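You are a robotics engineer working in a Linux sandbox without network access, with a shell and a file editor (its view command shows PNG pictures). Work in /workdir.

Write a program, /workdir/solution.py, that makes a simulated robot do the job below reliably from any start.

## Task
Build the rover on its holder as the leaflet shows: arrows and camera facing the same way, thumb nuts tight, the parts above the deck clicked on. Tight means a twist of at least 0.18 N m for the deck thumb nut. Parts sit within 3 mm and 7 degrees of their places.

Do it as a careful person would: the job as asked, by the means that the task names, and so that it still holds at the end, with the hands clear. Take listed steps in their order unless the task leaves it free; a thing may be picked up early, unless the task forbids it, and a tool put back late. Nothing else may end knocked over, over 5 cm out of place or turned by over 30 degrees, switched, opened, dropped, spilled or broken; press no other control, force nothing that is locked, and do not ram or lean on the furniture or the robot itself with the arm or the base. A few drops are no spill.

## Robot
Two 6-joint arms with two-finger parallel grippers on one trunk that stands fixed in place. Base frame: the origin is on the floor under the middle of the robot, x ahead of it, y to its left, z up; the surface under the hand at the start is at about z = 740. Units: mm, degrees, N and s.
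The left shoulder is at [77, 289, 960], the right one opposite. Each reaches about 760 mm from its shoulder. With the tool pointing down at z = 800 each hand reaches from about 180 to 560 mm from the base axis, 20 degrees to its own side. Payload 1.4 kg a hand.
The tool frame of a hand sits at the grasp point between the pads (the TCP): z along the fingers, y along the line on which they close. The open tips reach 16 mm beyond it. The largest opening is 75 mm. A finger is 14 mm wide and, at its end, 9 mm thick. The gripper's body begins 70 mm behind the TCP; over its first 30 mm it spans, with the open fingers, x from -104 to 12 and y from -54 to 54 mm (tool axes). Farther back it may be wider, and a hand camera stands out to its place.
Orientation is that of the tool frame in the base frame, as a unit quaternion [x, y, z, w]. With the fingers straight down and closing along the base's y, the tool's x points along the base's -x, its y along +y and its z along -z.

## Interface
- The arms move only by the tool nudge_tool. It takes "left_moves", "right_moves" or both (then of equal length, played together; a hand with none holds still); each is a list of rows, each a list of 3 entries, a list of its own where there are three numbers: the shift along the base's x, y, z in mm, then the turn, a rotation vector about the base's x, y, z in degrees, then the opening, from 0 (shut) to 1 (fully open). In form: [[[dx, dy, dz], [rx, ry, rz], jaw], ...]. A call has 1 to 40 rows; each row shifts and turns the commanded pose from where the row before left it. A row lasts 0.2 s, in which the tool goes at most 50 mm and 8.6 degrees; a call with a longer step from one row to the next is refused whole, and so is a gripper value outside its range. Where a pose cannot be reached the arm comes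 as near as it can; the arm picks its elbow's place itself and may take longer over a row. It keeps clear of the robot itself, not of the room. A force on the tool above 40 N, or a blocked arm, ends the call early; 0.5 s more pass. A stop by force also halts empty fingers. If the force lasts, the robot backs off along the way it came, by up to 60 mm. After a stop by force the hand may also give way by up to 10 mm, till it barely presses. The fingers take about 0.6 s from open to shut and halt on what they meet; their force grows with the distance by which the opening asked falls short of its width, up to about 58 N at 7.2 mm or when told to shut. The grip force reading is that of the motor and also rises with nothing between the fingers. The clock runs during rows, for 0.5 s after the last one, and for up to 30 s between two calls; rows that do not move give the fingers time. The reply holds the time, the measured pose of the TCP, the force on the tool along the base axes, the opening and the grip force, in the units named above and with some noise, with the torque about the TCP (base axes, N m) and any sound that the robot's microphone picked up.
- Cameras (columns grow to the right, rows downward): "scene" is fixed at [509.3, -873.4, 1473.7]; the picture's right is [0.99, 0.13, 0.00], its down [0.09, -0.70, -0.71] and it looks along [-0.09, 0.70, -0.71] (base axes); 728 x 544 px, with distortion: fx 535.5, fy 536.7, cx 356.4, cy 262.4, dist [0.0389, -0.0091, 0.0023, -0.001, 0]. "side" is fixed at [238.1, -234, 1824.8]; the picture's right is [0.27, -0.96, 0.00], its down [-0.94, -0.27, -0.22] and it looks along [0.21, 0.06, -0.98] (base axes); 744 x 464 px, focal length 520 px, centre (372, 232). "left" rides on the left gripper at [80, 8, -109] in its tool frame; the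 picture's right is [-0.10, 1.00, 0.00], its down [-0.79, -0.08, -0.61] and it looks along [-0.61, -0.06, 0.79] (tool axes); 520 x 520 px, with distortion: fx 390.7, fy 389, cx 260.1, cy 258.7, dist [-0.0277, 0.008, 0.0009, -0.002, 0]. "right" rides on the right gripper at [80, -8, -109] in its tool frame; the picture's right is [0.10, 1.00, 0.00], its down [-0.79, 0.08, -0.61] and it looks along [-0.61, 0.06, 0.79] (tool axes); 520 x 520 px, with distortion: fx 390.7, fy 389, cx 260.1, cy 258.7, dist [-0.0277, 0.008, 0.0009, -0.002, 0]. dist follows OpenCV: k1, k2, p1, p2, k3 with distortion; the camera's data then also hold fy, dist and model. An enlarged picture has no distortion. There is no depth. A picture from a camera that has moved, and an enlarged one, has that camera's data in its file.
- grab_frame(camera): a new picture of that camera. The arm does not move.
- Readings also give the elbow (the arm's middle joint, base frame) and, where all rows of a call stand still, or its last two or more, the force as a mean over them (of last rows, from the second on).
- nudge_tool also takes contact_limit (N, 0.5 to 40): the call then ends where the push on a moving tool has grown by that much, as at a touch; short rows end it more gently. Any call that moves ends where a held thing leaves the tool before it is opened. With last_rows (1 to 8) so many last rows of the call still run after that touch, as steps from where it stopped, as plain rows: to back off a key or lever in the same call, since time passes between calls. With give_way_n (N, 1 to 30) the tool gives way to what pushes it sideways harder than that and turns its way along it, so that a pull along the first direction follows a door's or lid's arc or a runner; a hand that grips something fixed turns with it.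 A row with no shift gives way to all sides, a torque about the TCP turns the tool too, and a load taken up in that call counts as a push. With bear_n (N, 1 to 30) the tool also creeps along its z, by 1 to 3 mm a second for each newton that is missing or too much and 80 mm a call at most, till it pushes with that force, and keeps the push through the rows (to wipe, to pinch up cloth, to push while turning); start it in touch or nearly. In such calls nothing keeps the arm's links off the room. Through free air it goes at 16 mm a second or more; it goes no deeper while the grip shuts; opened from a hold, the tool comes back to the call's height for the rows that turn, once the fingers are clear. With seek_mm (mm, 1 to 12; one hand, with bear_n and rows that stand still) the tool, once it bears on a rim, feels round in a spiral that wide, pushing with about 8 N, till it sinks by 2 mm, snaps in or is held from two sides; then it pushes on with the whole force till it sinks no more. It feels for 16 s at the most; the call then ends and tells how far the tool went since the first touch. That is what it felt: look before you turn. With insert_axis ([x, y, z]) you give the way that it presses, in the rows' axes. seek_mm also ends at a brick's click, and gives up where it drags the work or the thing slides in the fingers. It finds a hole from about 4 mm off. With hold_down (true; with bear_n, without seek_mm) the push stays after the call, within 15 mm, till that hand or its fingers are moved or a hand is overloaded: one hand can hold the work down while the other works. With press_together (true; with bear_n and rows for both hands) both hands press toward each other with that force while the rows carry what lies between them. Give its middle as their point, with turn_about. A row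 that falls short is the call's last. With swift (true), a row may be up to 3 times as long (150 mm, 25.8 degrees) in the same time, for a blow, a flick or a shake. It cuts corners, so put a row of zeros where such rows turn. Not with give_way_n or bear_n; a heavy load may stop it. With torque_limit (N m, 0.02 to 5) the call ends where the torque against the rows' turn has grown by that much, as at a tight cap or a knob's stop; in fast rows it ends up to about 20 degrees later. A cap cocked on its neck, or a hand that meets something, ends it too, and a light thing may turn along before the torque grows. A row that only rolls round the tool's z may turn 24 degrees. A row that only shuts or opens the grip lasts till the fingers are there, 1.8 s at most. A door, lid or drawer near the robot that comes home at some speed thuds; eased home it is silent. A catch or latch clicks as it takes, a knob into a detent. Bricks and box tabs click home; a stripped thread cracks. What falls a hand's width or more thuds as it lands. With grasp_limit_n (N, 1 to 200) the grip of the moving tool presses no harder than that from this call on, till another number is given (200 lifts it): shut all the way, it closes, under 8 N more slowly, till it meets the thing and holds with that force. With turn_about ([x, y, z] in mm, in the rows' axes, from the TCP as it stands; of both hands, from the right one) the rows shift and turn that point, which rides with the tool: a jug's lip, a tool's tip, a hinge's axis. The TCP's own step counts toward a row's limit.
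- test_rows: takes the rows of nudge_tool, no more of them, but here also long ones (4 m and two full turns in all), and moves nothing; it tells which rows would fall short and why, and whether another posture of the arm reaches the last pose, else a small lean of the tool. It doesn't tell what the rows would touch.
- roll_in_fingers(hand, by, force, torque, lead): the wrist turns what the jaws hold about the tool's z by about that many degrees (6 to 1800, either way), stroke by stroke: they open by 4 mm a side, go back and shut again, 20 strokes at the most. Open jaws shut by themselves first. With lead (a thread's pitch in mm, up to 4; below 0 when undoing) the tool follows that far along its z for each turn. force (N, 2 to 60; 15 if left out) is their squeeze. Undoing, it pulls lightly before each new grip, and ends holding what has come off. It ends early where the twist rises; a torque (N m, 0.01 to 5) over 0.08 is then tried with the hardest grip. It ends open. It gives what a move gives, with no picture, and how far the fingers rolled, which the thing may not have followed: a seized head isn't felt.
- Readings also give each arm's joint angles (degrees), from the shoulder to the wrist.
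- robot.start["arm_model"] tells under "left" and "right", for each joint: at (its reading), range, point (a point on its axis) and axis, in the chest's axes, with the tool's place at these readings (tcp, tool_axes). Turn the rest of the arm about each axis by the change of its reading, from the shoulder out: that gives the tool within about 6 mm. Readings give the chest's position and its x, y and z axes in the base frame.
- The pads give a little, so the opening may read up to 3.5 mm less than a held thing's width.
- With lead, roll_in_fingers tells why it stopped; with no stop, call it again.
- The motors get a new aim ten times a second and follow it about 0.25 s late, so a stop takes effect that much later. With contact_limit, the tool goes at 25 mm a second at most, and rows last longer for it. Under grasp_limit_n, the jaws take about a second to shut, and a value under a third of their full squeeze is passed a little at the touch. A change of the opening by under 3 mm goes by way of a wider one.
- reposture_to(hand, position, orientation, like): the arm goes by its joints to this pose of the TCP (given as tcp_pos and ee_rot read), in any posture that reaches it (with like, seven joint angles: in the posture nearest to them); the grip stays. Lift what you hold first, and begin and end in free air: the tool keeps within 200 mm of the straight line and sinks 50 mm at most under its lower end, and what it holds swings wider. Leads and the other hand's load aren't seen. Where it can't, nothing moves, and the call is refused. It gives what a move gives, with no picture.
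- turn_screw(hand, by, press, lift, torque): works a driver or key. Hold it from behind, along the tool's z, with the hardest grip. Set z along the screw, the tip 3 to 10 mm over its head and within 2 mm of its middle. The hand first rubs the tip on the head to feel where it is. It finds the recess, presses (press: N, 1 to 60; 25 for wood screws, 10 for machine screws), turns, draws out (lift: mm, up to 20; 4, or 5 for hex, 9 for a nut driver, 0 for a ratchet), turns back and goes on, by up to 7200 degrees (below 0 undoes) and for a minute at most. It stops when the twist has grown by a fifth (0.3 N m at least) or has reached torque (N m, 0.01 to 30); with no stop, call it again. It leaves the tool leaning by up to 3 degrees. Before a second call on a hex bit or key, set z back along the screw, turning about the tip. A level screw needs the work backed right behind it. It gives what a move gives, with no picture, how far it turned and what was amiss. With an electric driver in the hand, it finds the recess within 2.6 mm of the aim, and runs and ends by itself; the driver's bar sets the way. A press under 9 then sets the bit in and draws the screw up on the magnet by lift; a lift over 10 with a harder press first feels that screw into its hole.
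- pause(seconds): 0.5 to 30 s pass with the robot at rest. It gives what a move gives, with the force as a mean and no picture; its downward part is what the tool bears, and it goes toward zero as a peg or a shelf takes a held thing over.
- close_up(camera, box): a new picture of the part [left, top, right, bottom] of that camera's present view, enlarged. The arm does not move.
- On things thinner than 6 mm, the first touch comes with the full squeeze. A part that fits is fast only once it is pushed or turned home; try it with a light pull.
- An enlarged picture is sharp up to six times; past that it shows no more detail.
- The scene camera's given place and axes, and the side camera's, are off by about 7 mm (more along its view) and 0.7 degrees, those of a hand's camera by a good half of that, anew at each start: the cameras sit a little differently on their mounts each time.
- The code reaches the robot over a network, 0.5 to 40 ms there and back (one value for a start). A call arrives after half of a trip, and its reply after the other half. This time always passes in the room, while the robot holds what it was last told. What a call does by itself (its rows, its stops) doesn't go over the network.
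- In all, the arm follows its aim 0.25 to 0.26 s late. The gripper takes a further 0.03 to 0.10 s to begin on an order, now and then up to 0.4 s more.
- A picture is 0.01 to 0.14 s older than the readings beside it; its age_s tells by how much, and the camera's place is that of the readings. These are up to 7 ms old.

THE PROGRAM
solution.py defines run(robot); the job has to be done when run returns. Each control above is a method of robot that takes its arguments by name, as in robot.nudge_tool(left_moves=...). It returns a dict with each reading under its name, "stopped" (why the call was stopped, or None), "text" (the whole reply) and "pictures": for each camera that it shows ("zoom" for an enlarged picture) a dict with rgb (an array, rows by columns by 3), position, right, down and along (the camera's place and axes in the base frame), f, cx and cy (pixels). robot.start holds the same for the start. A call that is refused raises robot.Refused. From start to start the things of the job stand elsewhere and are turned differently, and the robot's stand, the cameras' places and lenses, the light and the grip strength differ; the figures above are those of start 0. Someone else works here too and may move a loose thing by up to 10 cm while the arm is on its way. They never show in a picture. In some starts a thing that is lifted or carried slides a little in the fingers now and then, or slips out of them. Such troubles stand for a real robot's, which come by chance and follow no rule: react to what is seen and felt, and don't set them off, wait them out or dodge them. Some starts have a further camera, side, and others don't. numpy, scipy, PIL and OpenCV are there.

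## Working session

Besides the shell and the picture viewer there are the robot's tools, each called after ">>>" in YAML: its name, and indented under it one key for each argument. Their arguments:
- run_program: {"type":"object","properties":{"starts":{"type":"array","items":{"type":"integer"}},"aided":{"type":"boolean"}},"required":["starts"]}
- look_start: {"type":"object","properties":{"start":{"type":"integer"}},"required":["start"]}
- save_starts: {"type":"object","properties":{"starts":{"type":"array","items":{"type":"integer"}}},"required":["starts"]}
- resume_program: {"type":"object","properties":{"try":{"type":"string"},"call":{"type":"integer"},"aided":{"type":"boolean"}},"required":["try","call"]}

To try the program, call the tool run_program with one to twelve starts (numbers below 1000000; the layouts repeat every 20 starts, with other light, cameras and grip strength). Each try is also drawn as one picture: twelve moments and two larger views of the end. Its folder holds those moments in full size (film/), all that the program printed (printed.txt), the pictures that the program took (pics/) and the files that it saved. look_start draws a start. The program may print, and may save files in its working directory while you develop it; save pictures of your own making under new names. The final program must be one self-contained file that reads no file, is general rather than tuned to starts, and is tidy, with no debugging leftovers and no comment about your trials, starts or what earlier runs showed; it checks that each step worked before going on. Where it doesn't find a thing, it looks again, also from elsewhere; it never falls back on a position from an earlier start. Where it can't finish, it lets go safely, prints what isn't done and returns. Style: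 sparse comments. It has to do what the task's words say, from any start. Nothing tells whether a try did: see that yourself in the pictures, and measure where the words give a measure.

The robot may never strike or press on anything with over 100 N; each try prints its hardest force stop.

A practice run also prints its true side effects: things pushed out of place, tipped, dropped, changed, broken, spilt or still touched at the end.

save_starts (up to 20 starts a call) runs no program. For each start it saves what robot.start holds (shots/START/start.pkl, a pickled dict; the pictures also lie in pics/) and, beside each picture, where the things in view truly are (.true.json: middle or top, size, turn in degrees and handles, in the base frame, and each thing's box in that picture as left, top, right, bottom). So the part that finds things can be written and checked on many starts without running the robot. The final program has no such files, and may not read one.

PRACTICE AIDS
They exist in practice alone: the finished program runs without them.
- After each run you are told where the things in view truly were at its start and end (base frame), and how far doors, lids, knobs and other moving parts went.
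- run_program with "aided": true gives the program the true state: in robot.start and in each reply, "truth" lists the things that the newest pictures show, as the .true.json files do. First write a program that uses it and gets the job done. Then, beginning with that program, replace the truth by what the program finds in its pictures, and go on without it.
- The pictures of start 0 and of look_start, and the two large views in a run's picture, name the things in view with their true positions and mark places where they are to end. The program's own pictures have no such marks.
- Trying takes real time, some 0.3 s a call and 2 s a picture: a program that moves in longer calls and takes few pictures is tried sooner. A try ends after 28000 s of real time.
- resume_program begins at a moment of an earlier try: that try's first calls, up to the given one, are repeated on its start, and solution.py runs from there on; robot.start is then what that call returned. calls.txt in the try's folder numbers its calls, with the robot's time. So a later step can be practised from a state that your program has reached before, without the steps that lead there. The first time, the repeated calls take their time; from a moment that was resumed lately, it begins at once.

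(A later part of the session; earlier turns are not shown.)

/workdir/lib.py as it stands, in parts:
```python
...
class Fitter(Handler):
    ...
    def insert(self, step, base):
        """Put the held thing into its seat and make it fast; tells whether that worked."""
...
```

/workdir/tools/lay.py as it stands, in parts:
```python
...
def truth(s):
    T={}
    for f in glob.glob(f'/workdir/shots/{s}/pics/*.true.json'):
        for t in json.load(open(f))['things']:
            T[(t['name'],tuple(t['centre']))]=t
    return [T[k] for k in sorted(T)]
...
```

```bash
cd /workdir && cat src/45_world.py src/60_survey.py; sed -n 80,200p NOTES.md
```

```text
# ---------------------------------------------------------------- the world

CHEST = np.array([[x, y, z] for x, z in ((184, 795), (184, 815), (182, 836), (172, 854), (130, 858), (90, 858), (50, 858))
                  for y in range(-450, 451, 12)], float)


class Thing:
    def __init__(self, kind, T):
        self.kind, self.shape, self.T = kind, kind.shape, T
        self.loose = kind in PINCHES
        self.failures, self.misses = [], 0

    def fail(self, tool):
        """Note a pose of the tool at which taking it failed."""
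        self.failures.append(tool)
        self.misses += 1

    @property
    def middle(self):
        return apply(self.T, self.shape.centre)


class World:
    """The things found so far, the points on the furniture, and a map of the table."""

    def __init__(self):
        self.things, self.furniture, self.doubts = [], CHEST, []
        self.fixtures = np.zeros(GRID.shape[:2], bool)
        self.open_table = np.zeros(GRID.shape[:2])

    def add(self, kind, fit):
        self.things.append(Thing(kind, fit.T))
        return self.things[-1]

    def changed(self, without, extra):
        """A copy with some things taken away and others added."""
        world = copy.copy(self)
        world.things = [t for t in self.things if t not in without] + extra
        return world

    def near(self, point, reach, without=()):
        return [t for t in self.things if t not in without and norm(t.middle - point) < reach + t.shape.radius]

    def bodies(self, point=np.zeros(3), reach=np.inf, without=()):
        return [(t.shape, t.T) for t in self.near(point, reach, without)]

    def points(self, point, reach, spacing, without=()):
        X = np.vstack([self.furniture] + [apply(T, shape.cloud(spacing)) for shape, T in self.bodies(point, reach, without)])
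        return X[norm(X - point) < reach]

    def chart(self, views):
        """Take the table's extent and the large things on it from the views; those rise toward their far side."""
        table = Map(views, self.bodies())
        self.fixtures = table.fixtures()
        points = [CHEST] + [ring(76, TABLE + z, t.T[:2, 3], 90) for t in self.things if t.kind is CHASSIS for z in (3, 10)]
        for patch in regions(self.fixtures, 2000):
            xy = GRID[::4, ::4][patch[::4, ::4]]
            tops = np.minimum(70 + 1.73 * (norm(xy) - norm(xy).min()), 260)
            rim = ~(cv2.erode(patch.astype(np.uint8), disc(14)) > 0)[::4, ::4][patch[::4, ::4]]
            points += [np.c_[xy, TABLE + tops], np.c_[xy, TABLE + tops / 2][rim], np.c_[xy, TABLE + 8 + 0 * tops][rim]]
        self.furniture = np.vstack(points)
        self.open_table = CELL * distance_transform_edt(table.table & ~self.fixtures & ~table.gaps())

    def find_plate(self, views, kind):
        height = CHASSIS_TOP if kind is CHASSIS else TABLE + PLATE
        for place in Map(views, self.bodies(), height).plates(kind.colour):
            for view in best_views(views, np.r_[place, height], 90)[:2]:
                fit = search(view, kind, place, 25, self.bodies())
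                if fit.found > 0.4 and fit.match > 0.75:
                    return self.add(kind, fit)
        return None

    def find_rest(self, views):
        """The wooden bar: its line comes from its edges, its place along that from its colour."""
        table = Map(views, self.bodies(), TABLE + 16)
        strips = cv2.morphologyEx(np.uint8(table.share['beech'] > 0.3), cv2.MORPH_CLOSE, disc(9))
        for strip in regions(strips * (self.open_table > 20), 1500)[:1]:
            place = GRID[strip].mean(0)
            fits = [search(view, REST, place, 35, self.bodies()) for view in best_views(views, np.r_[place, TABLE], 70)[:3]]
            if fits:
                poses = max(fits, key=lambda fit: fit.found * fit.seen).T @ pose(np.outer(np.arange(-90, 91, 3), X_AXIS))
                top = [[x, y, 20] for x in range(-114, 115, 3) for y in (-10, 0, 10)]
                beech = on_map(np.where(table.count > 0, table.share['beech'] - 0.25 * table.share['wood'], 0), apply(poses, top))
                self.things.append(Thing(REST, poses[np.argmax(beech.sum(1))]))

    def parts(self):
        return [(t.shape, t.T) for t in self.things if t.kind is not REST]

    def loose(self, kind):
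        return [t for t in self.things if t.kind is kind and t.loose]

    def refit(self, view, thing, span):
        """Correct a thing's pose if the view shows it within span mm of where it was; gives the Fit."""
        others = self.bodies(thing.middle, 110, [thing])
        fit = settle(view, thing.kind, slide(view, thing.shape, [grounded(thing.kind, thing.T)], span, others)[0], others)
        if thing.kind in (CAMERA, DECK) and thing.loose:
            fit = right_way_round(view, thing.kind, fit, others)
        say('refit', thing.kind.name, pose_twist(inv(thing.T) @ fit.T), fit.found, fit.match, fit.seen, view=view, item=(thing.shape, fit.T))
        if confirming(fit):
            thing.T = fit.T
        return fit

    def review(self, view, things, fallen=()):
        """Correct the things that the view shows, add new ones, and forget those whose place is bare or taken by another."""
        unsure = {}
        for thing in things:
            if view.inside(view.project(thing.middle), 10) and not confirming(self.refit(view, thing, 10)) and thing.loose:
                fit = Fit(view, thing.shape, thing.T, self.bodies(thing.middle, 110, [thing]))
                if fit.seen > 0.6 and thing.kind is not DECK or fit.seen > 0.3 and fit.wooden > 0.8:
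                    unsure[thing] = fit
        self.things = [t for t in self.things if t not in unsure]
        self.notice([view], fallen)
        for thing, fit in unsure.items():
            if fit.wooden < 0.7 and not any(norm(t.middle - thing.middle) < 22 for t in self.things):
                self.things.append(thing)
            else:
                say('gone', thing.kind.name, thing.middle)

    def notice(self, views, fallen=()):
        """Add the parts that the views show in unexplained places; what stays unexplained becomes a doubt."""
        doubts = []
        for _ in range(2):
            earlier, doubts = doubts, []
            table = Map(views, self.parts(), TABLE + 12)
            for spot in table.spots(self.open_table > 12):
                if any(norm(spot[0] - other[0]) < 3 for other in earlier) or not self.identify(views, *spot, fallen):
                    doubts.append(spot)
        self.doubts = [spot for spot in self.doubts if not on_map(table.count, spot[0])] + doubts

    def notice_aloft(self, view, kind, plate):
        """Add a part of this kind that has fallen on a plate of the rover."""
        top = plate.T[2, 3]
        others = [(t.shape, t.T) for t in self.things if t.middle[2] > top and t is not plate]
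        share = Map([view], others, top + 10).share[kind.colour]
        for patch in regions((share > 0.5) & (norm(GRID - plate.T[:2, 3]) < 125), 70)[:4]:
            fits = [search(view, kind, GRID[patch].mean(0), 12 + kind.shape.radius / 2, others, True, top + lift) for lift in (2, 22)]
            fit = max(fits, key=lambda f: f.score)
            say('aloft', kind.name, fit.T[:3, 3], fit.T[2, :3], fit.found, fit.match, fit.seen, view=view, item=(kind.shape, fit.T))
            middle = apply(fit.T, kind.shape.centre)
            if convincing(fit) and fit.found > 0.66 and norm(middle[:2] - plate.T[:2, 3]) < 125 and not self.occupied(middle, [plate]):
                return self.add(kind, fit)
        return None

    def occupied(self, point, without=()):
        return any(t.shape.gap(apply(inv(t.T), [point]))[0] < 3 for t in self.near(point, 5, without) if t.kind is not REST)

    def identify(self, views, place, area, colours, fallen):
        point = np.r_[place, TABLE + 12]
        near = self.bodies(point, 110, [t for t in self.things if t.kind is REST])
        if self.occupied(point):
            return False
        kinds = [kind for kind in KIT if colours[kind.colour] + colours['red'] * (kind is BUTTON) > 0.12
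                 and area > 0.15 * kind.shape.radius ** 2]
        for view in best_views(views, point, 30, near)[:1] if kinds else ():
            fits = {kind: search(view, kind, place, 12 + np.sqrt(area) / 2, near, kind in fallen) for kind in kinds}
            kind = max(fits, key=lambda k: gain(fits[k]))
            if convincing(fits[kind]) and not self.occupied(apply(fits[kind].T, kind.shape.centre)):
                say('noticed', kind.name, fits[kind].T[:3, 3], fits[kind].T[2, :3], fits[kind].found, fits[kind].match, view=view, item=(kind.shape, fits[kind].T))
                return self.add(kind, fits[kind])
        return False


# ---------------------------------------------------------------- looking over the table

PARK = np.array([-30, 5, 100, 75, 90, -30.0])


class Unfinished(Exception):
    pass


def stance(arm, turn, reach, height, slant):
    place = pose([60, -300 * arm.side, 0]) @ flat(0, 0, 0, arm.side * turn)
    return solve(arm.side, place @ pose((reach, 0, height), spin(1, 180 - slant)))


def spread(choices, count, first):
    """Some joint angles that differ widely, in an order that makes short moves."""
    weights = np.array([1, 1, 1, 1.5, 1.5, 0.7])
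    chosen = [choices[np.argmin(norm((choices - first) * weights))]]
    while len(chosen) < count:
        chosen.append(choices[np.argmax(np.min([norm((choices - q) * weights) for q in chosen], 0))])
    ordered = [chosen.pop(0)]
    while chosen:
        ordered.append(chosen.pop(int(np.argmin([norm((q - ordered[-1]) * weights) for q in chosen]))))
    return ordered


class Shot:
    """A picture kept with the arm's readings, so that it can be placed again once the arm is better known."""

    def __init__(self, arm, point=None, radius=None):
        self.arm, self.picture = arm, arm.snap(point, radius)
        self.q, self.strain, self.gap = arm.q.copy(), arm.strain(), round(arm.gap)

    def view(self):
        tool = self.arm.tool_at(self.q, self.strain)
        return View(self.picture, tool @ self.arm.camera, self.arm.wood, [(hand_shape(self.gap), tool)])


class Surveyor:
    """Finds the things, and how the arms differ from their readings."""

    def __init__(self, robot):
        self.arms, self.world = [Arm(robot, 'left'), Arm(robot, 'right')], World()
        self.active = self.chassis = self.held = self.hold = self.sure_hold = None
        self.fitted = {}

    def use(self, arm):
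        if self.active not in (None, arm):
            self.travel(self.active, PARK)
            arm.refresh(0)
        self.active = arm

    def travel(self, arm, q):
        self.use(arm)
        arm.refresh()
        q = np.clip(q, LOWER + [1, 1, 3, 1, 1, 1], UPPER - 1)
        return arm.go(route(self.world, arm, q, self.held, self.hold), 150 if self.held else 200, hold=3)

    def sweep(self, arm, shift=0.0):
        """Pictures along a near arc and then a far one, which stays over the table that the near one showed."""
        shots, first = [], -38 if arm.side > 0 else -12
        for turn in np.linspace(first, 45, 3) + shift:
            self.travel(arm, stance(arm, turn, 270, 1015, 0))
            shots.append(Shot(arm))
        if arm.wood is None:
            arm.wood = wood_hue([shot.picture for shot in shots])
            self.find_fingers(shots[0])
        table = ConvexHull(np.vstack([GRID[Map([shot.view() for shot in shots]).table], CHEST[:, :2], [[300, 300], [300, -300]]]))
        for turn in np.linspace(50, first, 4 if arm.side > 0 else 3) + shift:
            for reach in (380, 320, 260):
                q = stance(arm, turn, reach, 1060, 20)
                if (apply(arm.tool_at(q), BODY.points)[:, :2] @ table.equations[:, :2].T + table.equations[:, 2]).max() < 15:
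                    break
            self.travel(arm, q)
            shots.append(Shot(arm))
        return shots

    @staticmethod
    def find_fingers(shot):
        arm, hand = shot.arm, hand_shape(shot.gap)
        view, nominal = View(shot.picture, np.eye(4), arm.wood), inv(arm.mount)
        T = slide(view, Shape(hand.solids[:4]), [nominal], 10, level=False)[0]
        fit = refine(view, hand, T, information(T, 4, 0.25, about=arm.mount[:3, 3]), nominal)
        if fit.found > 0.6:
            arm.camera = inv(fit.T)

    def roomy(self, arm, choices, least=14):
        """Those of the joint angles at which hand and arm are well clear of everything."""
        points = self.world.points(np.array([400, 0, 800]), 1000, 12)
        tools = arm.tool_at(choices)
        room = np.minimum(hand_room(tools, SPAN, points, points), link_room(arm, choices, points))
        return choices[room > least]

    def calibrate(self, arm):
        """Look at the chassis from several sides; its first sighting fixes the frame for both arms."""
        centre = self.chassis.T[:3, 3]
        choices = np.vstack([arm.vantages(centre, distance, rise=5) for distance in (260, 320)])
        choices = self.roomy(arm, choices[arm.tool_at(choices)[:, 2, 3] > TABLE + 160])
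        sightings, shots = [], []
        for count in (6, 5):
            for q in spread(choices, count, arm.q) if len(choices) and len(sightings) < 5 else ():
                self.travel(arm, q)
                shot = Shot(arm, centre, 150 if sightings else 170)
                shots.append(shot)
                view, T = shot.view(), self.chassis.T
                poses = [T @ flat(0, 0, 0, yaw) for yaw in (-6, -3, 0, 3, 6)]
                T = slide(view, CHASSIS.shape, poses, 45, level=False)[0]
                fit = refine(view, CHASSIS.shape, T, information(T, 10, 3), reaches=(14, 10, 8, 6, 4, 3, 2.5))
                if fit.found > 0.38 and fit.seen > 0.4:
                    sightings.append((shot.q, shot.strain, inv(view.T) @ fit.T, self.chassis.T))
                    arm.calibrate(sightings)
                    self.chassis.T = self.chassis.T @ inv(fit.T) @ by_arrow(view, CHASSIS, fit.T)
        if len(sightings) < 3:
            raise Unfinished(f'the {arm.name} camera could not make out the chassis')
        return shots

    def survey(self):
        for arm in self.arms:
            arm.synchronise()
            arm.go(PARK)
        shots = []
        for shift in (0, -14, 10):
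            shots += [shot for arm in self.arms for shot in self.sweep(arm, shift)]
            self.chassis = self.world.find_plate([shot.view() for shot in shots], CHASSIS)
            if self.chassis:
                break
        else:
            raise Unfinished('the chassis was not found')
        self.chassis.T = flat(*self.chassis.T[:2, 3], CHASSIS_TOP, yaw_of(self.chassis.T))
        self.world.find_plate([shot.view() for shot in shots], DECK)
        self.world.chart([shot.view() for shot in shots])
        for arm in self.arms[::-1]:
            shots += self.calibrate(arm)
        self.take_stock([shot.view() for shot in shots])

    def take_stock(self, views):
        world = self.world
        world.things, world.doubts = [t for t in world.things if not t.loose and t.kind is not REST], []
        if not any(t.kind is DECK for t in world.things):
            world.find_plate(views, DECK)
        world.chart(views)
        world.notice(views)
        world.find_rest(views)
```

```bash
cd /workdir && for s in 143 159 146 150 152; do echo "#### $s"; grep -E "^[0-9 ]*(==|LOST|FAILED|hunt|gone|dragged|pressed|noticed|.*Unfinished)" runs/037_start$s/say.txt | cut -c1-170 | grep -v "^.*hunt" | head -48; done; head -5 runs/037_start143/say.txt; cat tools/harness.py
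```

```text
#### 143
59 noticed wheel drive [588.5 -251.3 746.3] [0.0 0.3 0.9] 0.88 0.97
59 noticed wheel drive [455.2 25.4 748.1] [-0.0 0.3 0.9] 0.81 0.72
59 noticed wheel drive [548.2 195.4 753.9] [-0.5 0.0 0.9] 0.88 0.95
59 noticed mast [530.0 -543.2 739.7] [0.0 -0.0 1.0] 0.80 0.96
59 noticed battery [299.8 -64.3 739.4] [0.0 0.0 1.0] 0.97 0.96
59 noticed driver board [558.2 -348.5 739.8] [-0.0 0.0 1.0] 0.66 0.75
59 noticed camera [474.6 -706.3 740.1] [-0.0 -0.0 1.0] 0.87 0.97
59 noticed spacer [685.4 79.6 739.4] [0.0 -0.0 1.0] 0.98 1.00
59 noticed stop button [722.9 -557.5 739.8] [-0.0 0.0 1.0] 0.64 0.81
59 noticed thumb nut [518.2 293.1 739.4] [-0.0 -0.0 1.0] 0.90 0.73
59 noticed thumb nut [337.1 146.3 739.2] [0.0 -0.0 1.0] 0.96 0.87
59 noticed thumb nut [267.6 170.3 739.5] [0.0 -0.0 1.0] 0.98 0.89
59 noticed spacer [346.5 54.0 739.3] [0.0 -0.0 1.0] 0.97 0.98
59 noticed spacer [264.5 8.4 739.5] [0.0 -0.0 1.0] 0.95 0.97
59 == battery [299.8 -64.5 751.4] right seat 0 0.38 0.55 0.00 112.10 False
96 == wheel drive [465.9 32.4 764.9] right seat 0 0.86 19.55 0.00 204.50 False
109 == wheel drive [467.3 31.8 765.5] right seat 1 1.33 19.54 0.00 220.90 False
144 == wheel drive [576.8 -256.9 762.9] right seat 2 2.01 10.72 30.00 278.40 False
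171 == wheel drive [536.2 204.1 768.9] left seat None 3.40 0.80 35.20 319.90 False
184 LOST wheel drive [539.7 203.1 813.5]
186 noticed wheel drive [557.0 194.2 754.8] [-0.5 0.0 0.9] 0.77 0.88
186 == wheel drive [543.4 199.9 769.8] left seat None 3.47 7.54 29.34 344.40 False
201 == wheel drive [431.4 4.9 762.0] right seat 0 0.86 19.34 0.00 376.70 False
231 == spacer [346.2 54.2 759.3] right seat 0 0.21 0.95 0.00 425.80 False
258 == spacer [264.2 12.2 759.9] right seat 1 0.21 1.02 0.00 476.40 False
270 LOST spacer [412.6 -172.3 846.5]
272 noticed spacer [355.6 -71.5 740.3] [0.0 0.0 1.0] 0.97 1.00
272 == spacer [355.4 -71.6 760.3] right seat 1 0.21 0.85 0.00 502.30 False
307 == spacer [682.3 79.8 759.2] left seat None 3.79 46.05 45.00 564.20 False
327 == spacer [507.5 -68.0 760.0] right seat 2 0.22 0.00 0.00 597.60 False
358 == deck [372.4 -463.3 754.9] right seat 0 0.35 0.31 0.00 659.60 False
378 == thumb nut [267.5 170.4 746.7] right seat 0 0.42 0.49 0.00 691.10 False
465 == thumb nut [336.3 -401.3 747.2] right seat 1 0.38 0.00 0.00 890.20 False
595 == thumb nut [339.2 146.5 746.2] right seat 0 0.56 0.44 0.00 1261.70 False
688 == thumb nut [513.0 285.5 747.0] left seat None 1.17 0.41 0.00 1531.40 False
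705 == thumb nut [431.1 8.0 747.2] right seat 2 0.41 0.00 0.00 1574.50 False
797 == thumb nut [504.1 -63.0 747.2] right seat 2 0.53 0.00 0.00 1780.90 False
809 == thumb nut [505.7 -64.4 747.2] right seat 2 0.81 0.22 0.00 1795.90 False
940 == stop button [722.9 -557.6 755.3] right seat None 8.68 57.23 57.50 2142.70 False
942 FAILED Traceback (most recent call last):
    raise Unfinished(f'a {things[0].kind.name} lies where no hand can take it')
lib.Unfinished: a stop button lies where no hand can take it
945 FAILED Traceback (most recent call last):
    raise Unfinished(f'a {things[0].kind.name} lies where no hand can take it')
lib.Unfinished: a stop button lies where no hand can take it
949 FAILED Traceback (most recent call last):
    raise Unfinished(f'a {things[0].kind.name} lies where no hand can take it')
lib.Unfinished: a stop button lies where no hand can take it
#### 159
59 noticed mast [668.1 -378.5 739.9] [-0.0 -0.0 1.0] 0.82 0.95
59 noticed wheel drive [618.0 272.8 753.0] [-0.0 0.0 1.0] 0.80 0.95
59 noticed wheel drive [515.4 137.5 745.6] [-0.0 0.3 0.9] 0.80 0.93
59 noticed wheel drive [377.2 316.2 745.0] [0.0 0.3 0.9] 0.81 0.94
59 noticed battery [637.4 -180.8 739.3] [-0.0 -0.0 1.0] 0.94 0.95
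59 noticed driver board [610.9 -18.8 739.7] [0.0 -0.0 1.0] 0.74 0.73
59 noticed thumb nut [520.0 49.5 739.3] [-0.0 0.0 1.0] 0.87 0.83
59 noticed thumb nut [404.8 124.6 739.2] [0.0 0.0 1.0] 0.92 0.84
59 noticed spacer [338.2 38.6 739.4] [0.0 -0.0 1.0] 0.98 0.99
59 noticed spacer [418.0 192.5 739.4] [0.0 -0.0 1.0] 0.97 0.99
59 noticed spacer [304.8 -93.0 739.5] [0.0 0.0 1.0] 0.92 0.99
59 noticed camera [665.3 -312.4 739.5] [0.0 -0.0 1.0] 0.86 0.95
59 noticed stop button [739.4 -404.3 739.6] [-0.0 0.0 1.0] 0.57 0.82
67 noticed thumb nut [496.0 269.0 737.7] [0.0 0.0 1.0] 0.96 0.93
67 == drag driver board [610.9 -18.7 748.7] left [28.3 67.5 54.4 28.6 95.1 96.9] [-77.3 20.7 0.0] 148.40
73 pressed [2.1 -1.4 1.0]
74 dragged [-77.9 20.2 2.8] [-77.3 20.7 0.0]
76 == battery [637.3 -180.7 751.3] right seat 0 3.18 37.48 37.50 169.80 False
97 == wheel drive [383.5 305.0 761.8] left seat 1 0.75 4.86 15.00 210.80 False
118 == wheel drive [513.4 150.3 761.9] right seat 0 1.77 33.63 15.00 247.90 False
137 == wheel drive [607.8 -255.5 762.0] right seat 2 1.73 19.34 0.00 283.40 False
159 == wheel drive [634.7 271.6 765.8] left seat None 4.35 23.73 41.84 320.00 False
177 == wheel drive [442.8 53.4 762.0] right seat 0 1.24 34.34 15.00 349.90 False
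198 == spacer [337.9 38.9 759.4] right seat 0 0.21 1.16 0.00 386.90 False
221 == spacer [304.6 -93.4 759.5] right seat 1 0.21 1.48 0.00 431.60 False
244 == spacer [415.5 189.7 757.6] left seat 2 1.53 29.58 30.00 472.80 False
273 == deck [519.5 -438.5 757.6] right seat 0 0.35 1.37 0.00 526.00 False
293 == thumb nut [404.8 124.6 746.4] right seat 0 1.11 7.49 7.50 562.90 False
390 == thumb nut [496.0 269.0 744.9] left seat None 1.30 0.07 0.00 846.30 False
411 == thumb nut [408.8 54.3 747.2] right seat 1 0.39 0.00 0.00 880.10 False
511 == thumb nut [516.6 50.9 745.8] left seat None 2.48 0.76 0.00 1157.90 False
528 == thumb nut [432.2 55.2 747.2] right seat 2 1.67 15.00 15.00 1187.60 False
619 == thumb nut [432.0 57.1 747.2] right seat 2 1.83 15.00 15.00 1377.30 False
769 == aside mast [664.8 -375.5 789.2] right 1.56 [552.0 -304.0 740.0] 1752.80
786 == stop button [742.9 -401.4 755.7] right seat None 4.72 52.80 52.50 1783.00 False
799 == stop button [744.7 -398.9 757.6] right seat None 6.82 49.64 57.50 1801.40 False
808 == stop button [742.2 -399.4 757.6] right seat None 6.90 50.53 57.50 1815.40 False
817 FAILED Traceback (most recent call last):
    raise Unfinished(f'a {things[0].kind.name} lies where no hand can take it')
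lib.Unfinished: a stop button lies where no hand can take it
821 FAILED Traceback (most recent call last):
    raise Unfinished(f'a {things[0].kind.name} lies where no hand can take it')
lib.Unfinished: a stop button lies where no hand can take it
824 FAILED Traceback (most recent call last):
    raise Unfinished(f'a {things[0].kind.name} lies where no hand can take it')
lib.Unfinished: a stop button lies where no hand can take it
#### 146
59 noticed wheel drive [564.3 119.0 759.7] [0.5 0.3 0.8] 0.81 0.97
59 noticed wheel drive [661.5 -25.5 745.2] [-0.0 0.3 0.9] 0.89 0.96
59 noticed wheel drive [563.3 335.1 750.5] [0.0 0.4 0.9] 0.71 0.89
59 noticed mast [682.8 -174.3 738.7] [-0.0 0.0 1.0] 0.85 0.93
59 noticed battery [430.2 302.5 740.9] [0.0 -0.0 1.0] 0.94 0.96
59 noticed driver board [610.1 -168.5 739.9] [-0.0 0.0 1.0] 0.76 0.84
59 noticed camera [620.9 -484.3 739.7] [-0.0 -0.0 1.0] 0.65 0.92
59 noticed stop button [630.0 -360.9 739.3] [0.0 0.0 1.0] 0.55 0.88
59 noticed thumb nut [397.3 152.1 739.2] [-0.0 0.0 1.0] 0.89 0.87
59 noticed thumb nut [389.6 -54.3 739.2] [0.0 0.0 1.0] 0.60 0.76
59 noticed spacer [409.7 231.8 739.5] [0.0 0.0 1.0] 0.86 1.00
59 noticed spacer [343.3 -1.5 739.4] [0.0 -0.0 1.0] 0.90 0.98
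59 noticed spacer [381.7 100.9 739.2] [0.0 -0.0 1.0] 0.94 1.00
80 noticed thumb nut [501.4 430.5 751.6] [-1.0 0.0 0.1] 0.76 0.96
80 noticed thumb nut [532.4 430.6 754.0] [-1.0 0.0 0.1] 0.61 0.93
80 == aside driver board [610.1 -168.5 748.8] right 3.20 [432.0 32.0 740.0] 179.70
92 == aside driver board [618.9 -169.0 750.5] right 4.05 [432.0 32.0 740.0] 206.60
104 == aside driver board [619.9 -167.3 749.8] right 4.37 [432.0 32.0 740.0] 223.30
124 == battery [430.4 303.4 753.5] left seat None 1.20 1.93 0.00 252.00 False
143 == battery [335.9 54.4 752.0] right seat 0 0.38 0.00 0.00 283.60 False
167 == wheel drive [546.3 127.9 767.5] right seat 1 1.34 34.57 0.00 325.80 False
187 == wheel drive [572.2 327.0 766.2] left seat None 2.12 2.66 4.34 358.30 False
208 == wheel drive [481.0 175.2 762.0] left seat None 1.81 3.16 3.16 404.10 False
228 == wheel drive [480.3 175.4 762.0] right seat 0 1.28 34.34 15.00 433.70 False
253 == wheel drive [653.0 -35.1 761.9] right seat None 5.28 47.83 48.16 478.80 False
271 == wheel drive [385.5 -618.1 762.0] right seat 2 0.48 11.84 7.50 508.90 False
294 == spacer [340.0 7.4 759.0] right seat 0 0.21 1.38 0.00 544.20 False
369 == spacer [335.1 -302.6 760.0] right seat 0 0.21 0.00 0.00 679.00 False
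388 == spacer [381.1 101.0 759.2] right seat 1 0.21 1.53 0.00 711.00 False
464 == spacer [576.6 -301.6 760.0] right seat 1 0.21 0.00 0.00 846.80 False
539 == spacer [575.6 -302.8 760.0] right seat 1 0.21 0.00 0.00 974.80 False
572 == spacer [403.7 237.0 758.3] left seat None 0.50 0.91 0.00 1033.70 False
590 == spacer [360.2 78.8 760.0] right seat 2 0.21 0.00 0.00 1063.10 False
632 == deck [463.0 -438.2 756.3] right seat 0 0.35 0.33 0.00 1143.70 False
658 == thumb nut [391.4 -53.1 746.8] right seat 0 0.51 0.30 0.00 1191.60 False
663 == thumb nut [388.4 -52.8 747.1] right seat 0 0.75 7.12 7.50 1200.00 False
756 == thumb nut [387.6 161.0 745.9] right seat 1 1.35 8.12 7.50 1471.70 False
883 == drag thumb nut [502.1 437.6 752.5] left [-15.5 58.3 66.0 59.1 75.4 -73.8] [-40.0 -69.3 0.0] 1834.80
885 LOST thumb nut [502.1 437.6 752.5]
885 == drag thumb nut [533.4 437.7 754.6] left [-10.4 57.2 70.3 47.1 88.9 -79.2] [-40.0 -69.3 0.0] 1838.30
887 LOST thumb nut [533.4 437.7 754.6]
889 noticed thumb nut [592.1 465.7 757.2] [-1.0 0.0 -0.1] 0.59 0.99
889 == drag thumb nut [593.1 458.6 756.3] left [-10.2 59.4 71.4 28.0 91.4 -79.9] [-77.3 -20.7 0.0] 1846.00
891 LOST thumb nut [593.1 458.6 756.3]
893 noticed thumb nut [573.9 468.4 758.6] [-1.0 0.0 0.0] 0.58 0.97
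893 noticed thumb nut [541.8 468.1 757.4] [-1.0 0.0 0.0] 0.62 0.97
893 == drag thumb nut [575.1 461.3 758.6] left [-13.2 66.3 51.7 56.6 84.2 -101.5] [-40.0 -69.3 0.0] 1857.20
895 LOST thumb nut [575.1 461.3 758.6]
#### 150
59 noticed wheel drive [504.0 225.1 742.9] [-0.0 0.3 0.9] 0.75 0.88
59 noticed wheel drive [563.6 379.3 749.5] [-0.0 0.3 0.9] 0.86 0.71
59 noticed wheel drive [502.9 72.2 745.9] [-0.0 0.3 0.9] 0.87 0.94
59 noticed mast [753.7 -486.0 739.7] [-0.0 -0.0 1.0] 0.94 0.94
59 noticed battery [324.7 40.5 740.5] [-0.0 -0.0 1.0] 0.97 0.94
59 noticed driver board [609.2 -205.1 739.9] [0.0 -0.0 1.0] 0.78 0.74
59 noticed stop button [659.1 -388.9 739.2] [0.0 0.0 1.0] 0.61 0.90
59 noticed camera [490.7 -617.0 739.3] [-0.0 -0.0 1.0] 0.83 0.94
59 noticed thumb nut [766.4 160.6 739.5] [-0.0 0.0 1.0] 0.95 0.79
59 noticed thumb nut [446.0 295.2 739.3] [-0.0 0.0 1.0] 0.88 0.86
59 noticed spacer [427.7 88.2 739.1] [0.0 0.0 1.0] 0.78 0.99
59 noticed spacer [389.0 247.8 739.3] [0.0 -0.0 1.0] 0.95 1.00
59 noticed spacer [318.3 -188.8 739.8] [0.0 0.0 1.0] 0.86 1.00
59 noticed thumb nut [551.9 308.1 739.2] [-0.0 0.0 1.0] 0.94 0.87
59 == battery [324.7 40.6 752.5] right seat 0 0.38 0.34 0.00 115.70 False
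84 == wheel drive [501.2 84.8 762.7] right seat 1 1.17 27.58 7.50 184.40 False
105 == wheel drive [511.6 235.1 759.8] left seat None 1.82 20.19 19.34 218.20 False
125 == wheel drive [338.5 52.5 762.0] right seat 2 0.48 11.84 7.50 250.50 False
146 == wheel drive [571.2 389.6 766.3] left seat None 2.60 19.48 19.34 285.50 False
165 == wheel drive [361.0 152.1 762.0] right seat 0 1.24 34.34 15.00 317.20 False
184 == wheel drive [508.7 85.1 762.0] right seat 0 1.95 34.34 15.00 353.80 False
210 == spacer [318.1 -189.0 759.8] right seat 0 0.25 1.04 0.00 393.60 False
232 == spacer [425.6 91.3 757.7] right seat 1 0.50 7.85 7.50 434.00 False
256 == spacer [388.6 247.9 759.3] left seat 2 1.77 29.78 30.00 480.40 False
281 == deck [470.4 -400.5 756.6] right seat 0 0.35 1.06 0.00 526.30 False
305 == thumb nut [446.0 295.2 746.5] left seat None 1.15 0.27 0.00 580.90 False
323 == thumb nut [384.6 79.6 747.2] right seat 0 0.41 0.00 0.00 611.90 False
401 == thumb nut [551.2 307.9 746.2] left seat None 1.45 0.62 0.00 854.10 False
420 == thumb nut [384.4 55.6 747.2] right seat 1 0.38 0.00 0.00 892.20 False
521 == drag thumb nut [766.5 160.6 746.7] left [10.4 87.9 38.5 -2.9 98.3 94.2] [-12.9 -48.3 0.0] 1179.90
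527 pressed [1.9 0.6 -1.9]
528 dragged [-9.6 -14.9 -0.6] [-12.5 -21.7 0.0]
530 == drag thumb nut [761.3 145.6 746.1] left [13.3 88.6 37.1 -1.9 100.8 95.6] [-20.7 77.3 0.0] 1195.00
536 pressed [-0.2 -1.3 -1.3]
537 dragged [-20.5 40.9 -14.1] [-12.9 48.3 0.0]
539 FAILED Traceback (most recent call last):
    raise Unfinished(f'a {things[0].kind.name} lies where no hand can take it')
lib.Unfinished: a thumb nut lies where no hand can take it
545 FAILED Traceback (most recent call last):
    raise Unfinished(f'a {things[0].kind.name} lies where no hand can take it')
lib.Unfinished: a thumb nut lies where no hand can take it
550 FAILED Traceback (most recent call last):
    raise Unfinished(f'a {things[0].kind.name} lies where no hand can take it')
lib.Unfinished: a thumb nut lies where no hand can take it
#### 152
59 noticed wheel drive [619.6 138.2 757.2] [0.0 0.0 1.0] 0.89 0.97
59 noticed wheel drive [444.9 214.8 742.5] [-0.0 0.3 0.9] 0.79 0.92
59 noticed mast [316.8 -538.3 739.9] [-0.0 0.0 1.0] 0.81 0.96
59 noticed battery [471.5 86.2 740.0] [-0.0 0.0 1.0] 0.96 0.92
59 noticed camera [690.7 -414.5 739.2] [0.0 0.0 1.0] 0.72 0.92
59 noticed stop button [421.0 -605.2 739.0] [0.0 -0.0 1.0] 0.58 0.90
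59 noticed thumb nut [335.5 115.6 739.2] [0.0 -0.0 1.0] 0.88 0.85
59 noticed spacer [571.6 -241.3 739.1] [0.0 0.0 1.0] 0.70 0.99
59 noticed spacer [533.3 42.5 739.4] [0.0 -0.0 1.0] 0.95 0.99
59 noticed thumb nut [397.8 46.2 739.6] [0.0 -0.0 1.0] 0.61 0.79
59 noticed thumb nut [414.1 303.1 739.1] [0.0 0.0 1.0] 0.91 0.84
59 noticed wheel drive [620.6 52.9 756.8] [0.0 0.0 1.0] 0.86 0.95
59 noticed spacer [682.6 153.4 739.4] [0.0 -0.0 1.0] 0.97 1.00
144 == battery [471.7 86.4 751.0] right seat 0 1.60 23.09 22.50 284.20 False
162 == battery [340.2 -277.8 752.0] right seat 0 0.38 0.00 0.00 317.50 False
175 LOST battery [414.8 -142.9 854.4]
177 == battery [473.4 -152.1 784.5] right seat None 8.53 0.95 0.00 341.10 False
179 LOST battery [473.4 -152.1 784.5]
181 == battery [472.1 -155.6 781.9] right seat None 9.79 4.48 3.75 352.20 False
197 == battery [336.7 10.3 755.9] left seat None 5.67 52.50 37.50 382.00 False
201 == battery [336.3 5.3 759.2] left seat None 7.84 3.32 0.00 392.90 False
216 == battery [335.1 7.0 755.9] left seat None 5.66 52.50 37.50 421.20 False
232 == battery [335.0 1.7 752.0] right seat 0 0.38 0.00 0.00 449.40 False
253 == battery [336.9 -278.6 752.0] right seat 0 0.43 0.00 0.00 485.80 False
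275 == wheel drive [457.8 220.7 760.3] left seat 1 1.74 20.62 7.50 519.00 False
295 == wheel drive [603.4 128.7 771.7] left seat None 2.29 28.45 10.66 555.60 False
311 == wheel drive [408.0 126.5 762.0] right seat 2 0.84 11.84 7.50 584.00 False
330 == wheel drive [602.5 45.4 770.8] left seat None 3.47 29.37 10.66 619.10 False
346 LOST wheel drive [542.5 89.7 824.7]
348 noticed wheel drive [550.9 81.8 746.0] [0.0 0.3 0.9] 0.86 0.96
348 == wheel drive [540.0 74.8 762.6] left seat None 2.85 18.39 18.16 646.80 False
350 gone spacer [532.4 41.6 759.2]
362 LOST wheel drive [541.6 75.1 806.7]
364 noticed wheel drive [555.6 80.2 746.5] [0.0 0.3 0.9] 0.89 0.98
364 == wheel drive [544.6 73.4 763.1] left seat None 2.46 18.58 18.16 673.40 False
382 == wheel drive [455.4 128.0 762.0] right seat 0 1.39 34.34 15.00 710.90 False
394 LOST wheel drive [465.6 141.2 812.0]
398 noticed wheel drive [456.5 124.4 745.6] [-0.0 0.3 0.9] 0.81 0.95
398 == wheel drive [457.1 137.2 762.3] right seat 0 1.25 34.58 15.00 743.00 False
422 == spacer [568.4 -242.1 759.6] right seat 0 0.35 2.97 0.00 785.50 False
466 == spacer [691.4 149.8 758.5] left seat 2 2.66 38.58 37.50 863.90 False
492 noticed spacer [532.8 39.0 743.9] [-1.0 -0.1 -0.0] 0.84 1.00
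492 == drag spacer [517.7 25.9 743.4] left [26.1 59.6 67.0 41.3 91.6 95.7] [-69.3 40.0 0.0] 909.50
498 pressed [6.1 -6.8 2.0]
499 dragged [-75.7 41.1 -8.1] [-69.3 40.0 0.0]
501 LOST spacer [498.6 37.7 742.9]
503 noticed spacer [493.9 72.2 750.4] [-1.0 0.1 -0.2] 0.98 1.00
503 == spacer [475.0 77.7 746.7] left seat None 9.29 6.24 7.50 948.80 False
59 noticed wheel drive [588.5 -251.3 746.3] [0.0 0.3 0.9] 0.88 0.97
59 noticed wheel drive [455.2 25.4 748.1] [-0.0 0.3 0.9] 0.81 0.72
59 noticed wheel drive [548.2 195.4 753.9] [-0.5 0.0 0.9] 0.88 0.95
59 noticed mast [530.0 -543.2 739.7] [0.0 -0.0 1.0] 0.80 0.96
59 noticed battery [299.8 -64.3 739.4] [0.0 0.0 1.0] 0.97 0.96
import sys,os,pickle,copyreg,time,json,traceback,io
import lib
from lib import *
np.set_printoptions(suppress=True,precision=2,linewidth=170)
NAMED={k:v for k,v in vars(lib).items() if isinstance(v,Kind)}
NAMED.update({k+'.shape':v.shape for k,v in list(NAMED.items())})
IDS={id(v):k for k,v in NAMED.items()}
class Pk(pickle.Pickler):
    def persistent_id(self,o):
        if isinstance(o,Spy): return 'robot'
        return IDS.get(id(o))
def dump(o,f):
    with open(f,'wb') as h: Pk(h).dump(o)
def load(f,robot=None):
    class U(pickle.Unpickler):
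        def persistent_load(self,k): return robot if k=='robot' else NAMED[k]
    return U(open(f,'rb')).load()
class Spy:
    def __init__(s,robot,n=0): s.r=robot; s.n=n; s.start=robot.start; s.Refused=robot.Refused; s.t=robot.start.get('time',0); s.log=[]
    def __getattr__(s,k):
        f=getattr(s.r,k)
        def g(**kw):
            s.n+=1; r=f(**kw); s.t=r.get('time',s.t); s.last=r if 'left_tcp_pos' in r else s.last
            s.log.append((s.n,k,kw,{a:b for a,b in r.items() if a!='pictures'}))
            if k not in('close_up','grab_frame') and heard(r['text']): say(k,'TEXT',heard(r['text']))
            return r
        return g
CUR={}
START=int(os.getcwd().split('start')[1]) if '_start' in os.getcwd() else None
def fmt(x):
    if isinstance(x,np.ndarray): return '['+' '.join(f'{v:.1f}' for v in x.ravel())+']'
    return f'{x:.2f}' if isinstance(x,(float,np.floating)) else str(x)
def say(*a,view=None,item=None):
    spy=CUR.get('spy'); n=spy.n if spy else 0; line=f'{n} '+' '.join(map(fmt,a))
    if 'log' in CUR: CUR['log'].write(line+'\n'); CUR['log'].flush()
    else: print(line)
    if view is not None and spy:
        os.makedirs('views',exist_ok=True); V=CUR.setdefault('view',[None,[]])
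        if V[0] is not view: V[:]=[view,[]]
        V[1].append((line,item)); dump((dict(rgb=view.rgb,f=view.f[0],fy=view.f[1],cx=view.c[0]+.5,cy=view.c[1]+.5),view.T,view.wood,view.blockers,V[1]),f'views/{n}.pkl')
def checkpoint(job,step=None):
    if 'spy' in CUR: dump(job,f"ck{CUR['spy'].n}.pkl")
def heard(t): return ' '.join(l for l in t.split('\n') if not l.startswith(('left_','right_','left joints','right joints','time','chest','stops so')))[:400]
lib.traceback=traceback; lib.heard=heard; lib.say=say; lib.checkpoint=checkpoint
def getview(run,n):
    p,T,w,bl,items=load(f'/workdir/runs/{run}/views/{n}.pkl'); return View(p,T,w,bl),items
def begin(robot):
    """a Job, fresh or from the checkpoint named in /workdir/resume.txt (run call)"""
    CUR['log']=open('say.txt','w')
    if robot.start['time']>0:
        run,n=[l.split() for l in open('/workdir/resume.txt') if l.split()[0].endswith(f'start{START}')][-1]; spy=CUR['spy']=Spy(robot,int(n)); f=f'/workdir/runs/{run}/ck{n}.pkl'
        if os.path.exists(f): job=load(f,spy)
        else:
            job=load(f"/tmp/w{run.split('start')[1]}.pkl",spy)
        job.__class__=Job; job.__dict__.setdefault('fitted',{}); job.__dict__.setdefault('held',None); job.__dict__.setdefault('hold',None)
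        for a in job.arms:
            a.robot=spy; a.clicked=False; a.read(robot.start); a.__dict__.pop('sag',None); a.__dict__.setdefault('load',(0.,np.zeros(3)))
    else:
        spy=CUR['spy']=Spy(robot); job=Job(spy); job.survey()
    return job
def finish():
    spy=CUR['spy']; dump(spy.log,'calls.pkl'); print('calls',spy.n,'cpu',round(time.process_time()))
```

```bash
cd /workdir && awk '$1>=786 && $1<=817' runs/037_start159/say.txt | cut -c1-150 | head -40; cat tools/zs.py; cat dev/worlds.py; cat tools/lay.py
```

```text
786 == stop button [742.9 -401.4 755.7] right seat None 4.72 52.80 52.50 1783.00 False
789 refit stop button [-3.1 3.5 3.3 -0.2 0.4 1.2] 0.85 0.88 0.69
791 at grasp [4.5 2.6 16.0 0.8 1.3 0.2] 0.51 0.83
793 at grasp [-6.1 -2.6 -0.7 -1.0 3.8 0.1] 0.44 0.83
795 at grasp [2.0 0.4 -2.9 -0.5 8.6 0.1] 0.42 0.90
797 at grasp [4.1 1.9 0.9 -0.8 9.2 1.5] 0.46 0.89
799 == stop button [744.7 -398.9 757.6] right seat None 6.82 49.64 57.50 1801.40 False
801 refit stop button [-5.5 1.3 -0.7 -1.5 -2.3 2.0] 0.76 0.92 0.87
803 at grasp [5.5 0.2 11.5 -0.1 -1.5 -0.0] 0.52 0.79
805 at grasp [-6.0 0.9 -0.9 0.5 3.1 0.0] 0.49 0.91
807 at grasp [17.5 3.4 4.7 -0.5 3.2 0.3] 0.03 0.00
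808 == stop button [742.2 -399.4 757.6] right seat None 6.90 50.53 57.50 1815.40 False
810 refit stop button [-3.6 1.0 0.2 0.5 -3.7 -6.0] 0.80 0.91 0.75
812 at grasp [9.9 -0.8 16.2 -0.8 -0.0 -0.8] 0.54 0.82
814 at grasp [-4.5 -1.8 -1.4 -0.1 3.3 -1.1] 0.45 0.92
816 at grasp [16.5 -0.9 -6.3 -0.2 1.5 0.1] 0.19 0.17
817 FAILED Traceback (most recent call last):
# zs.py run:n[:k] ... zoomed overlays of the k-th item (default all) around the first item
from harness import *
from dv import mont
def crop(run,n,k=None,px=390,plain=False):
    v,items=getview(run,n); its=[i for _,i in items if i]; its=its if k is None else [its[k]]
    if its:
        sh,T=its[0]; c=v.project(apply(T,sh.centre)); h=np.clip(1.25*sh.radius*v.scale(apply(T,sh.centre)),40,260)
    else: c=np.array([260,260.]); h=260
    s=px/(2*h); M=np.array([[s,0,px/2-s*c[0]],[0,s,px/2-s*c[1]]]); im=cv2.warpAffine(v.rgb,M,(px,px),flags=cv2.INTER_CUBIC)
    im=(255*(im/255)**.75).astype('u1')
    for sh,T in [] if plain else its:
        for p in edge_points(v,sh,T,500)[1]*s+M[:,2]: cv2.circle(im,tuple(p.round().astype(int).tolist()),1,(255,0,255),-1 if px>450 else 0) if 0 else im.__setitem__((int(np.clip(round(p[1]),0,px-1)),int(np.clip(round(p[0]),0,px-1))),(255,0,255))
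    return im
if __name__=='__main__':
    ims=[];lab=[];px=int(os.environ.get('S',390))
    for a in sys.argv[1:]:
        w=a.split(':'); run=w[0] if '_' in w[0] else sorted(d for d in os.listdir('runs') if d.endswith('_start'+w[0]))[-1]
        ims.append(crop(run,w[1],int(w[2]) if len(w)>2 and w[2]!='p' else None,px,w[-1]=='p')); lab.append(a)
    mont(ims,'v/a.png',min(len(ims),1600//px),labels=lab)
from harness import *
from dv import KIND,true_pose,mont
from lay import truth
sys.path.insert(0,'dev'); from stock import frame,draw,CH
import glob
def world(s):
    own=True
    if os.path.exists(f'/tmp/w{s}.pkl'): b=load(f'/tmp/w{s}.pkl')
    elif os.path.exists(f'runs/033_start{s}/ck56.pkl'): b=load(f'runs/033_start{s}/ck56.pkl')
    else: b=load('/tmp/w1.pkl'); own=False
    w=b.world; b.__class__=Job; b.fitted={}; b.held=None
    c=CH.get(s%20,(450,-130,-90))
    if not own:
        F=frame(1,b); w.things=[b.chassis]; w.furniture=CHEST; w.doubts=[]; b.chassis.T=F@flat(c[0],c[1],768,c[2])@flat(0,4,0)
        w.open_table=CELL*distance_transform_edt((GRID[...,0]>175)&(GRID[...,0]<850)&(GRID[...,1]>-700)&(GRID[...,1]<480))
    elif abs(wrap(yaw_of(b.chassis.T)-c[2]))>20: b.chassis.T=b.chassis.T@flat(0,0,0,round(wrap(c[2]-yaw_of(b.chassis.T))/60)*60)
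    F=frame(s,b); b.chassis.T[2,3]=CHASSIS_TOP
    for th in list(w.things):
        if th.loose and not [t for t in truth(s) if KIND.get(t['name']) is th.kind and norm(apply(F,t['centre'])-th.middle)<18]: w.things.remove(th)
    for t in truth(s):
        k=KIND.get(t['name'])
        if k in PINCHES and not [th for th in w.things if th.kind is k and norm(apply(F,t['centre'])-th.middle)<18]: w.things.append(Thing(k,F@true_pose(t)))
    for th in w.things:
        th.failures=[]; th.misses=0
        if th.loose and th.kind is not DRIVE or th.kind is REST: th.T[2,3]+=TABLE-apply(th.T,th.shape.points)[:,2].min()
    return b
if __name__=='__main__':
    ims=[]
    for s in range(20):
        b=world(s); ims.append(cv2.resize(draw(b)[20:,40:-40],None,fx=.6,fy=.6,interpolation=cv2.INTER_AREA))
        print(s,[(t.kind.name[-6:],'far',int(norm(t.middle[:2]-SHOULDERS).min()),int(t.middle[1])) for t in b.world.things if t.loose and norm(t.middle[:2]-SHOULDERS).min()>675],
          [(t.kind.name[-6:],'near',int(norm(t.middle[:2]-b.chassis.T[:2,3]))) for t in b.world.things if t.loose and norm(t.middle[:2]-b.chassis.T[:2,3])<150])
    mont(ims,'v/a.png',4,labels=[str(s) for s in range(20)])
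import json,glob,pickle
def truth(s):
    T={}
    for f in glob.glob(f'/workdir/shots/{s}/pics/*.true.json'):
        for t in json.load(open(f))['things']:
            T[(t['name'],tuple(t['centre']))]=t
    return [T[k] for k in sorted(T)]
def start(s): return pickle.load(open(f'/workdir/shots/{s}/start.pkl','rb'))
```

```bash
cd /workdir && S=390 ./py tools/zs.py 159:789 159:791 159:793 159:795 159:797 159:803 159:805 159:807 && python3 - <<'E'
import sys; sys.path.insert(0,'tools')
from lay import *
import numpy as np
for s in range(20):
    o=[]
    for t in truth(s):
        c=np.array(t['centre'])
        d=min(np.hypot(c[0]-60,c[1]-300),np.hypot(c[0]-60,c[1]+300))
        if d>640 and not any(k in t['name'] for k in ('leaf','spool','table','rest','holder')): o.append((t['name'][:14],int(d),int(c[0]),int(c[1])))
    print(s,o)
E
```

```text
0 [('wheel drive', 730, 769, 126)]
1 [('deck thumb nut', 650, 697, -167), ('mast camera', 677, 726, -422)]
2 [('camera mast', 676, 727, -415)]
3 [('deck spacer', 672, 690, 64), ('stop button', 726, 735, -569)]
4 [('deck spacer', 649, 704, 219), ('deck thumb nut', 642, 702, 300), ('wheel drive', 697, 714, 57)]
5 [('wheel drive', 645, 656, -51)]
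6 []
7 [('wheel drive', 719, 759, 128)]
8 [('mast camera', 646, 578, -687), ('wheel drive', 699, 698, 14)]
9 []
10 [('camera mast', 719, 753, -494), ('deck thumb nut', 734, 778, 145)]
11 [('camera mast', 652, 699, -430)]
12 [('mast camera', 655, 709, -394)]
13 [('camera mast', 662, 665, -571)]
14 [('camera mast', 655, 652, -582), ('mast camera', 649, 680, -492)]
15 [('deck spacer', 652, 685, 114)]
16 [('camera mast', 659, 713, -395)]
17 []
18 [('deck spacer', 690, 723, 108)]
19 [('stop button', 675, 729, -395)]
```

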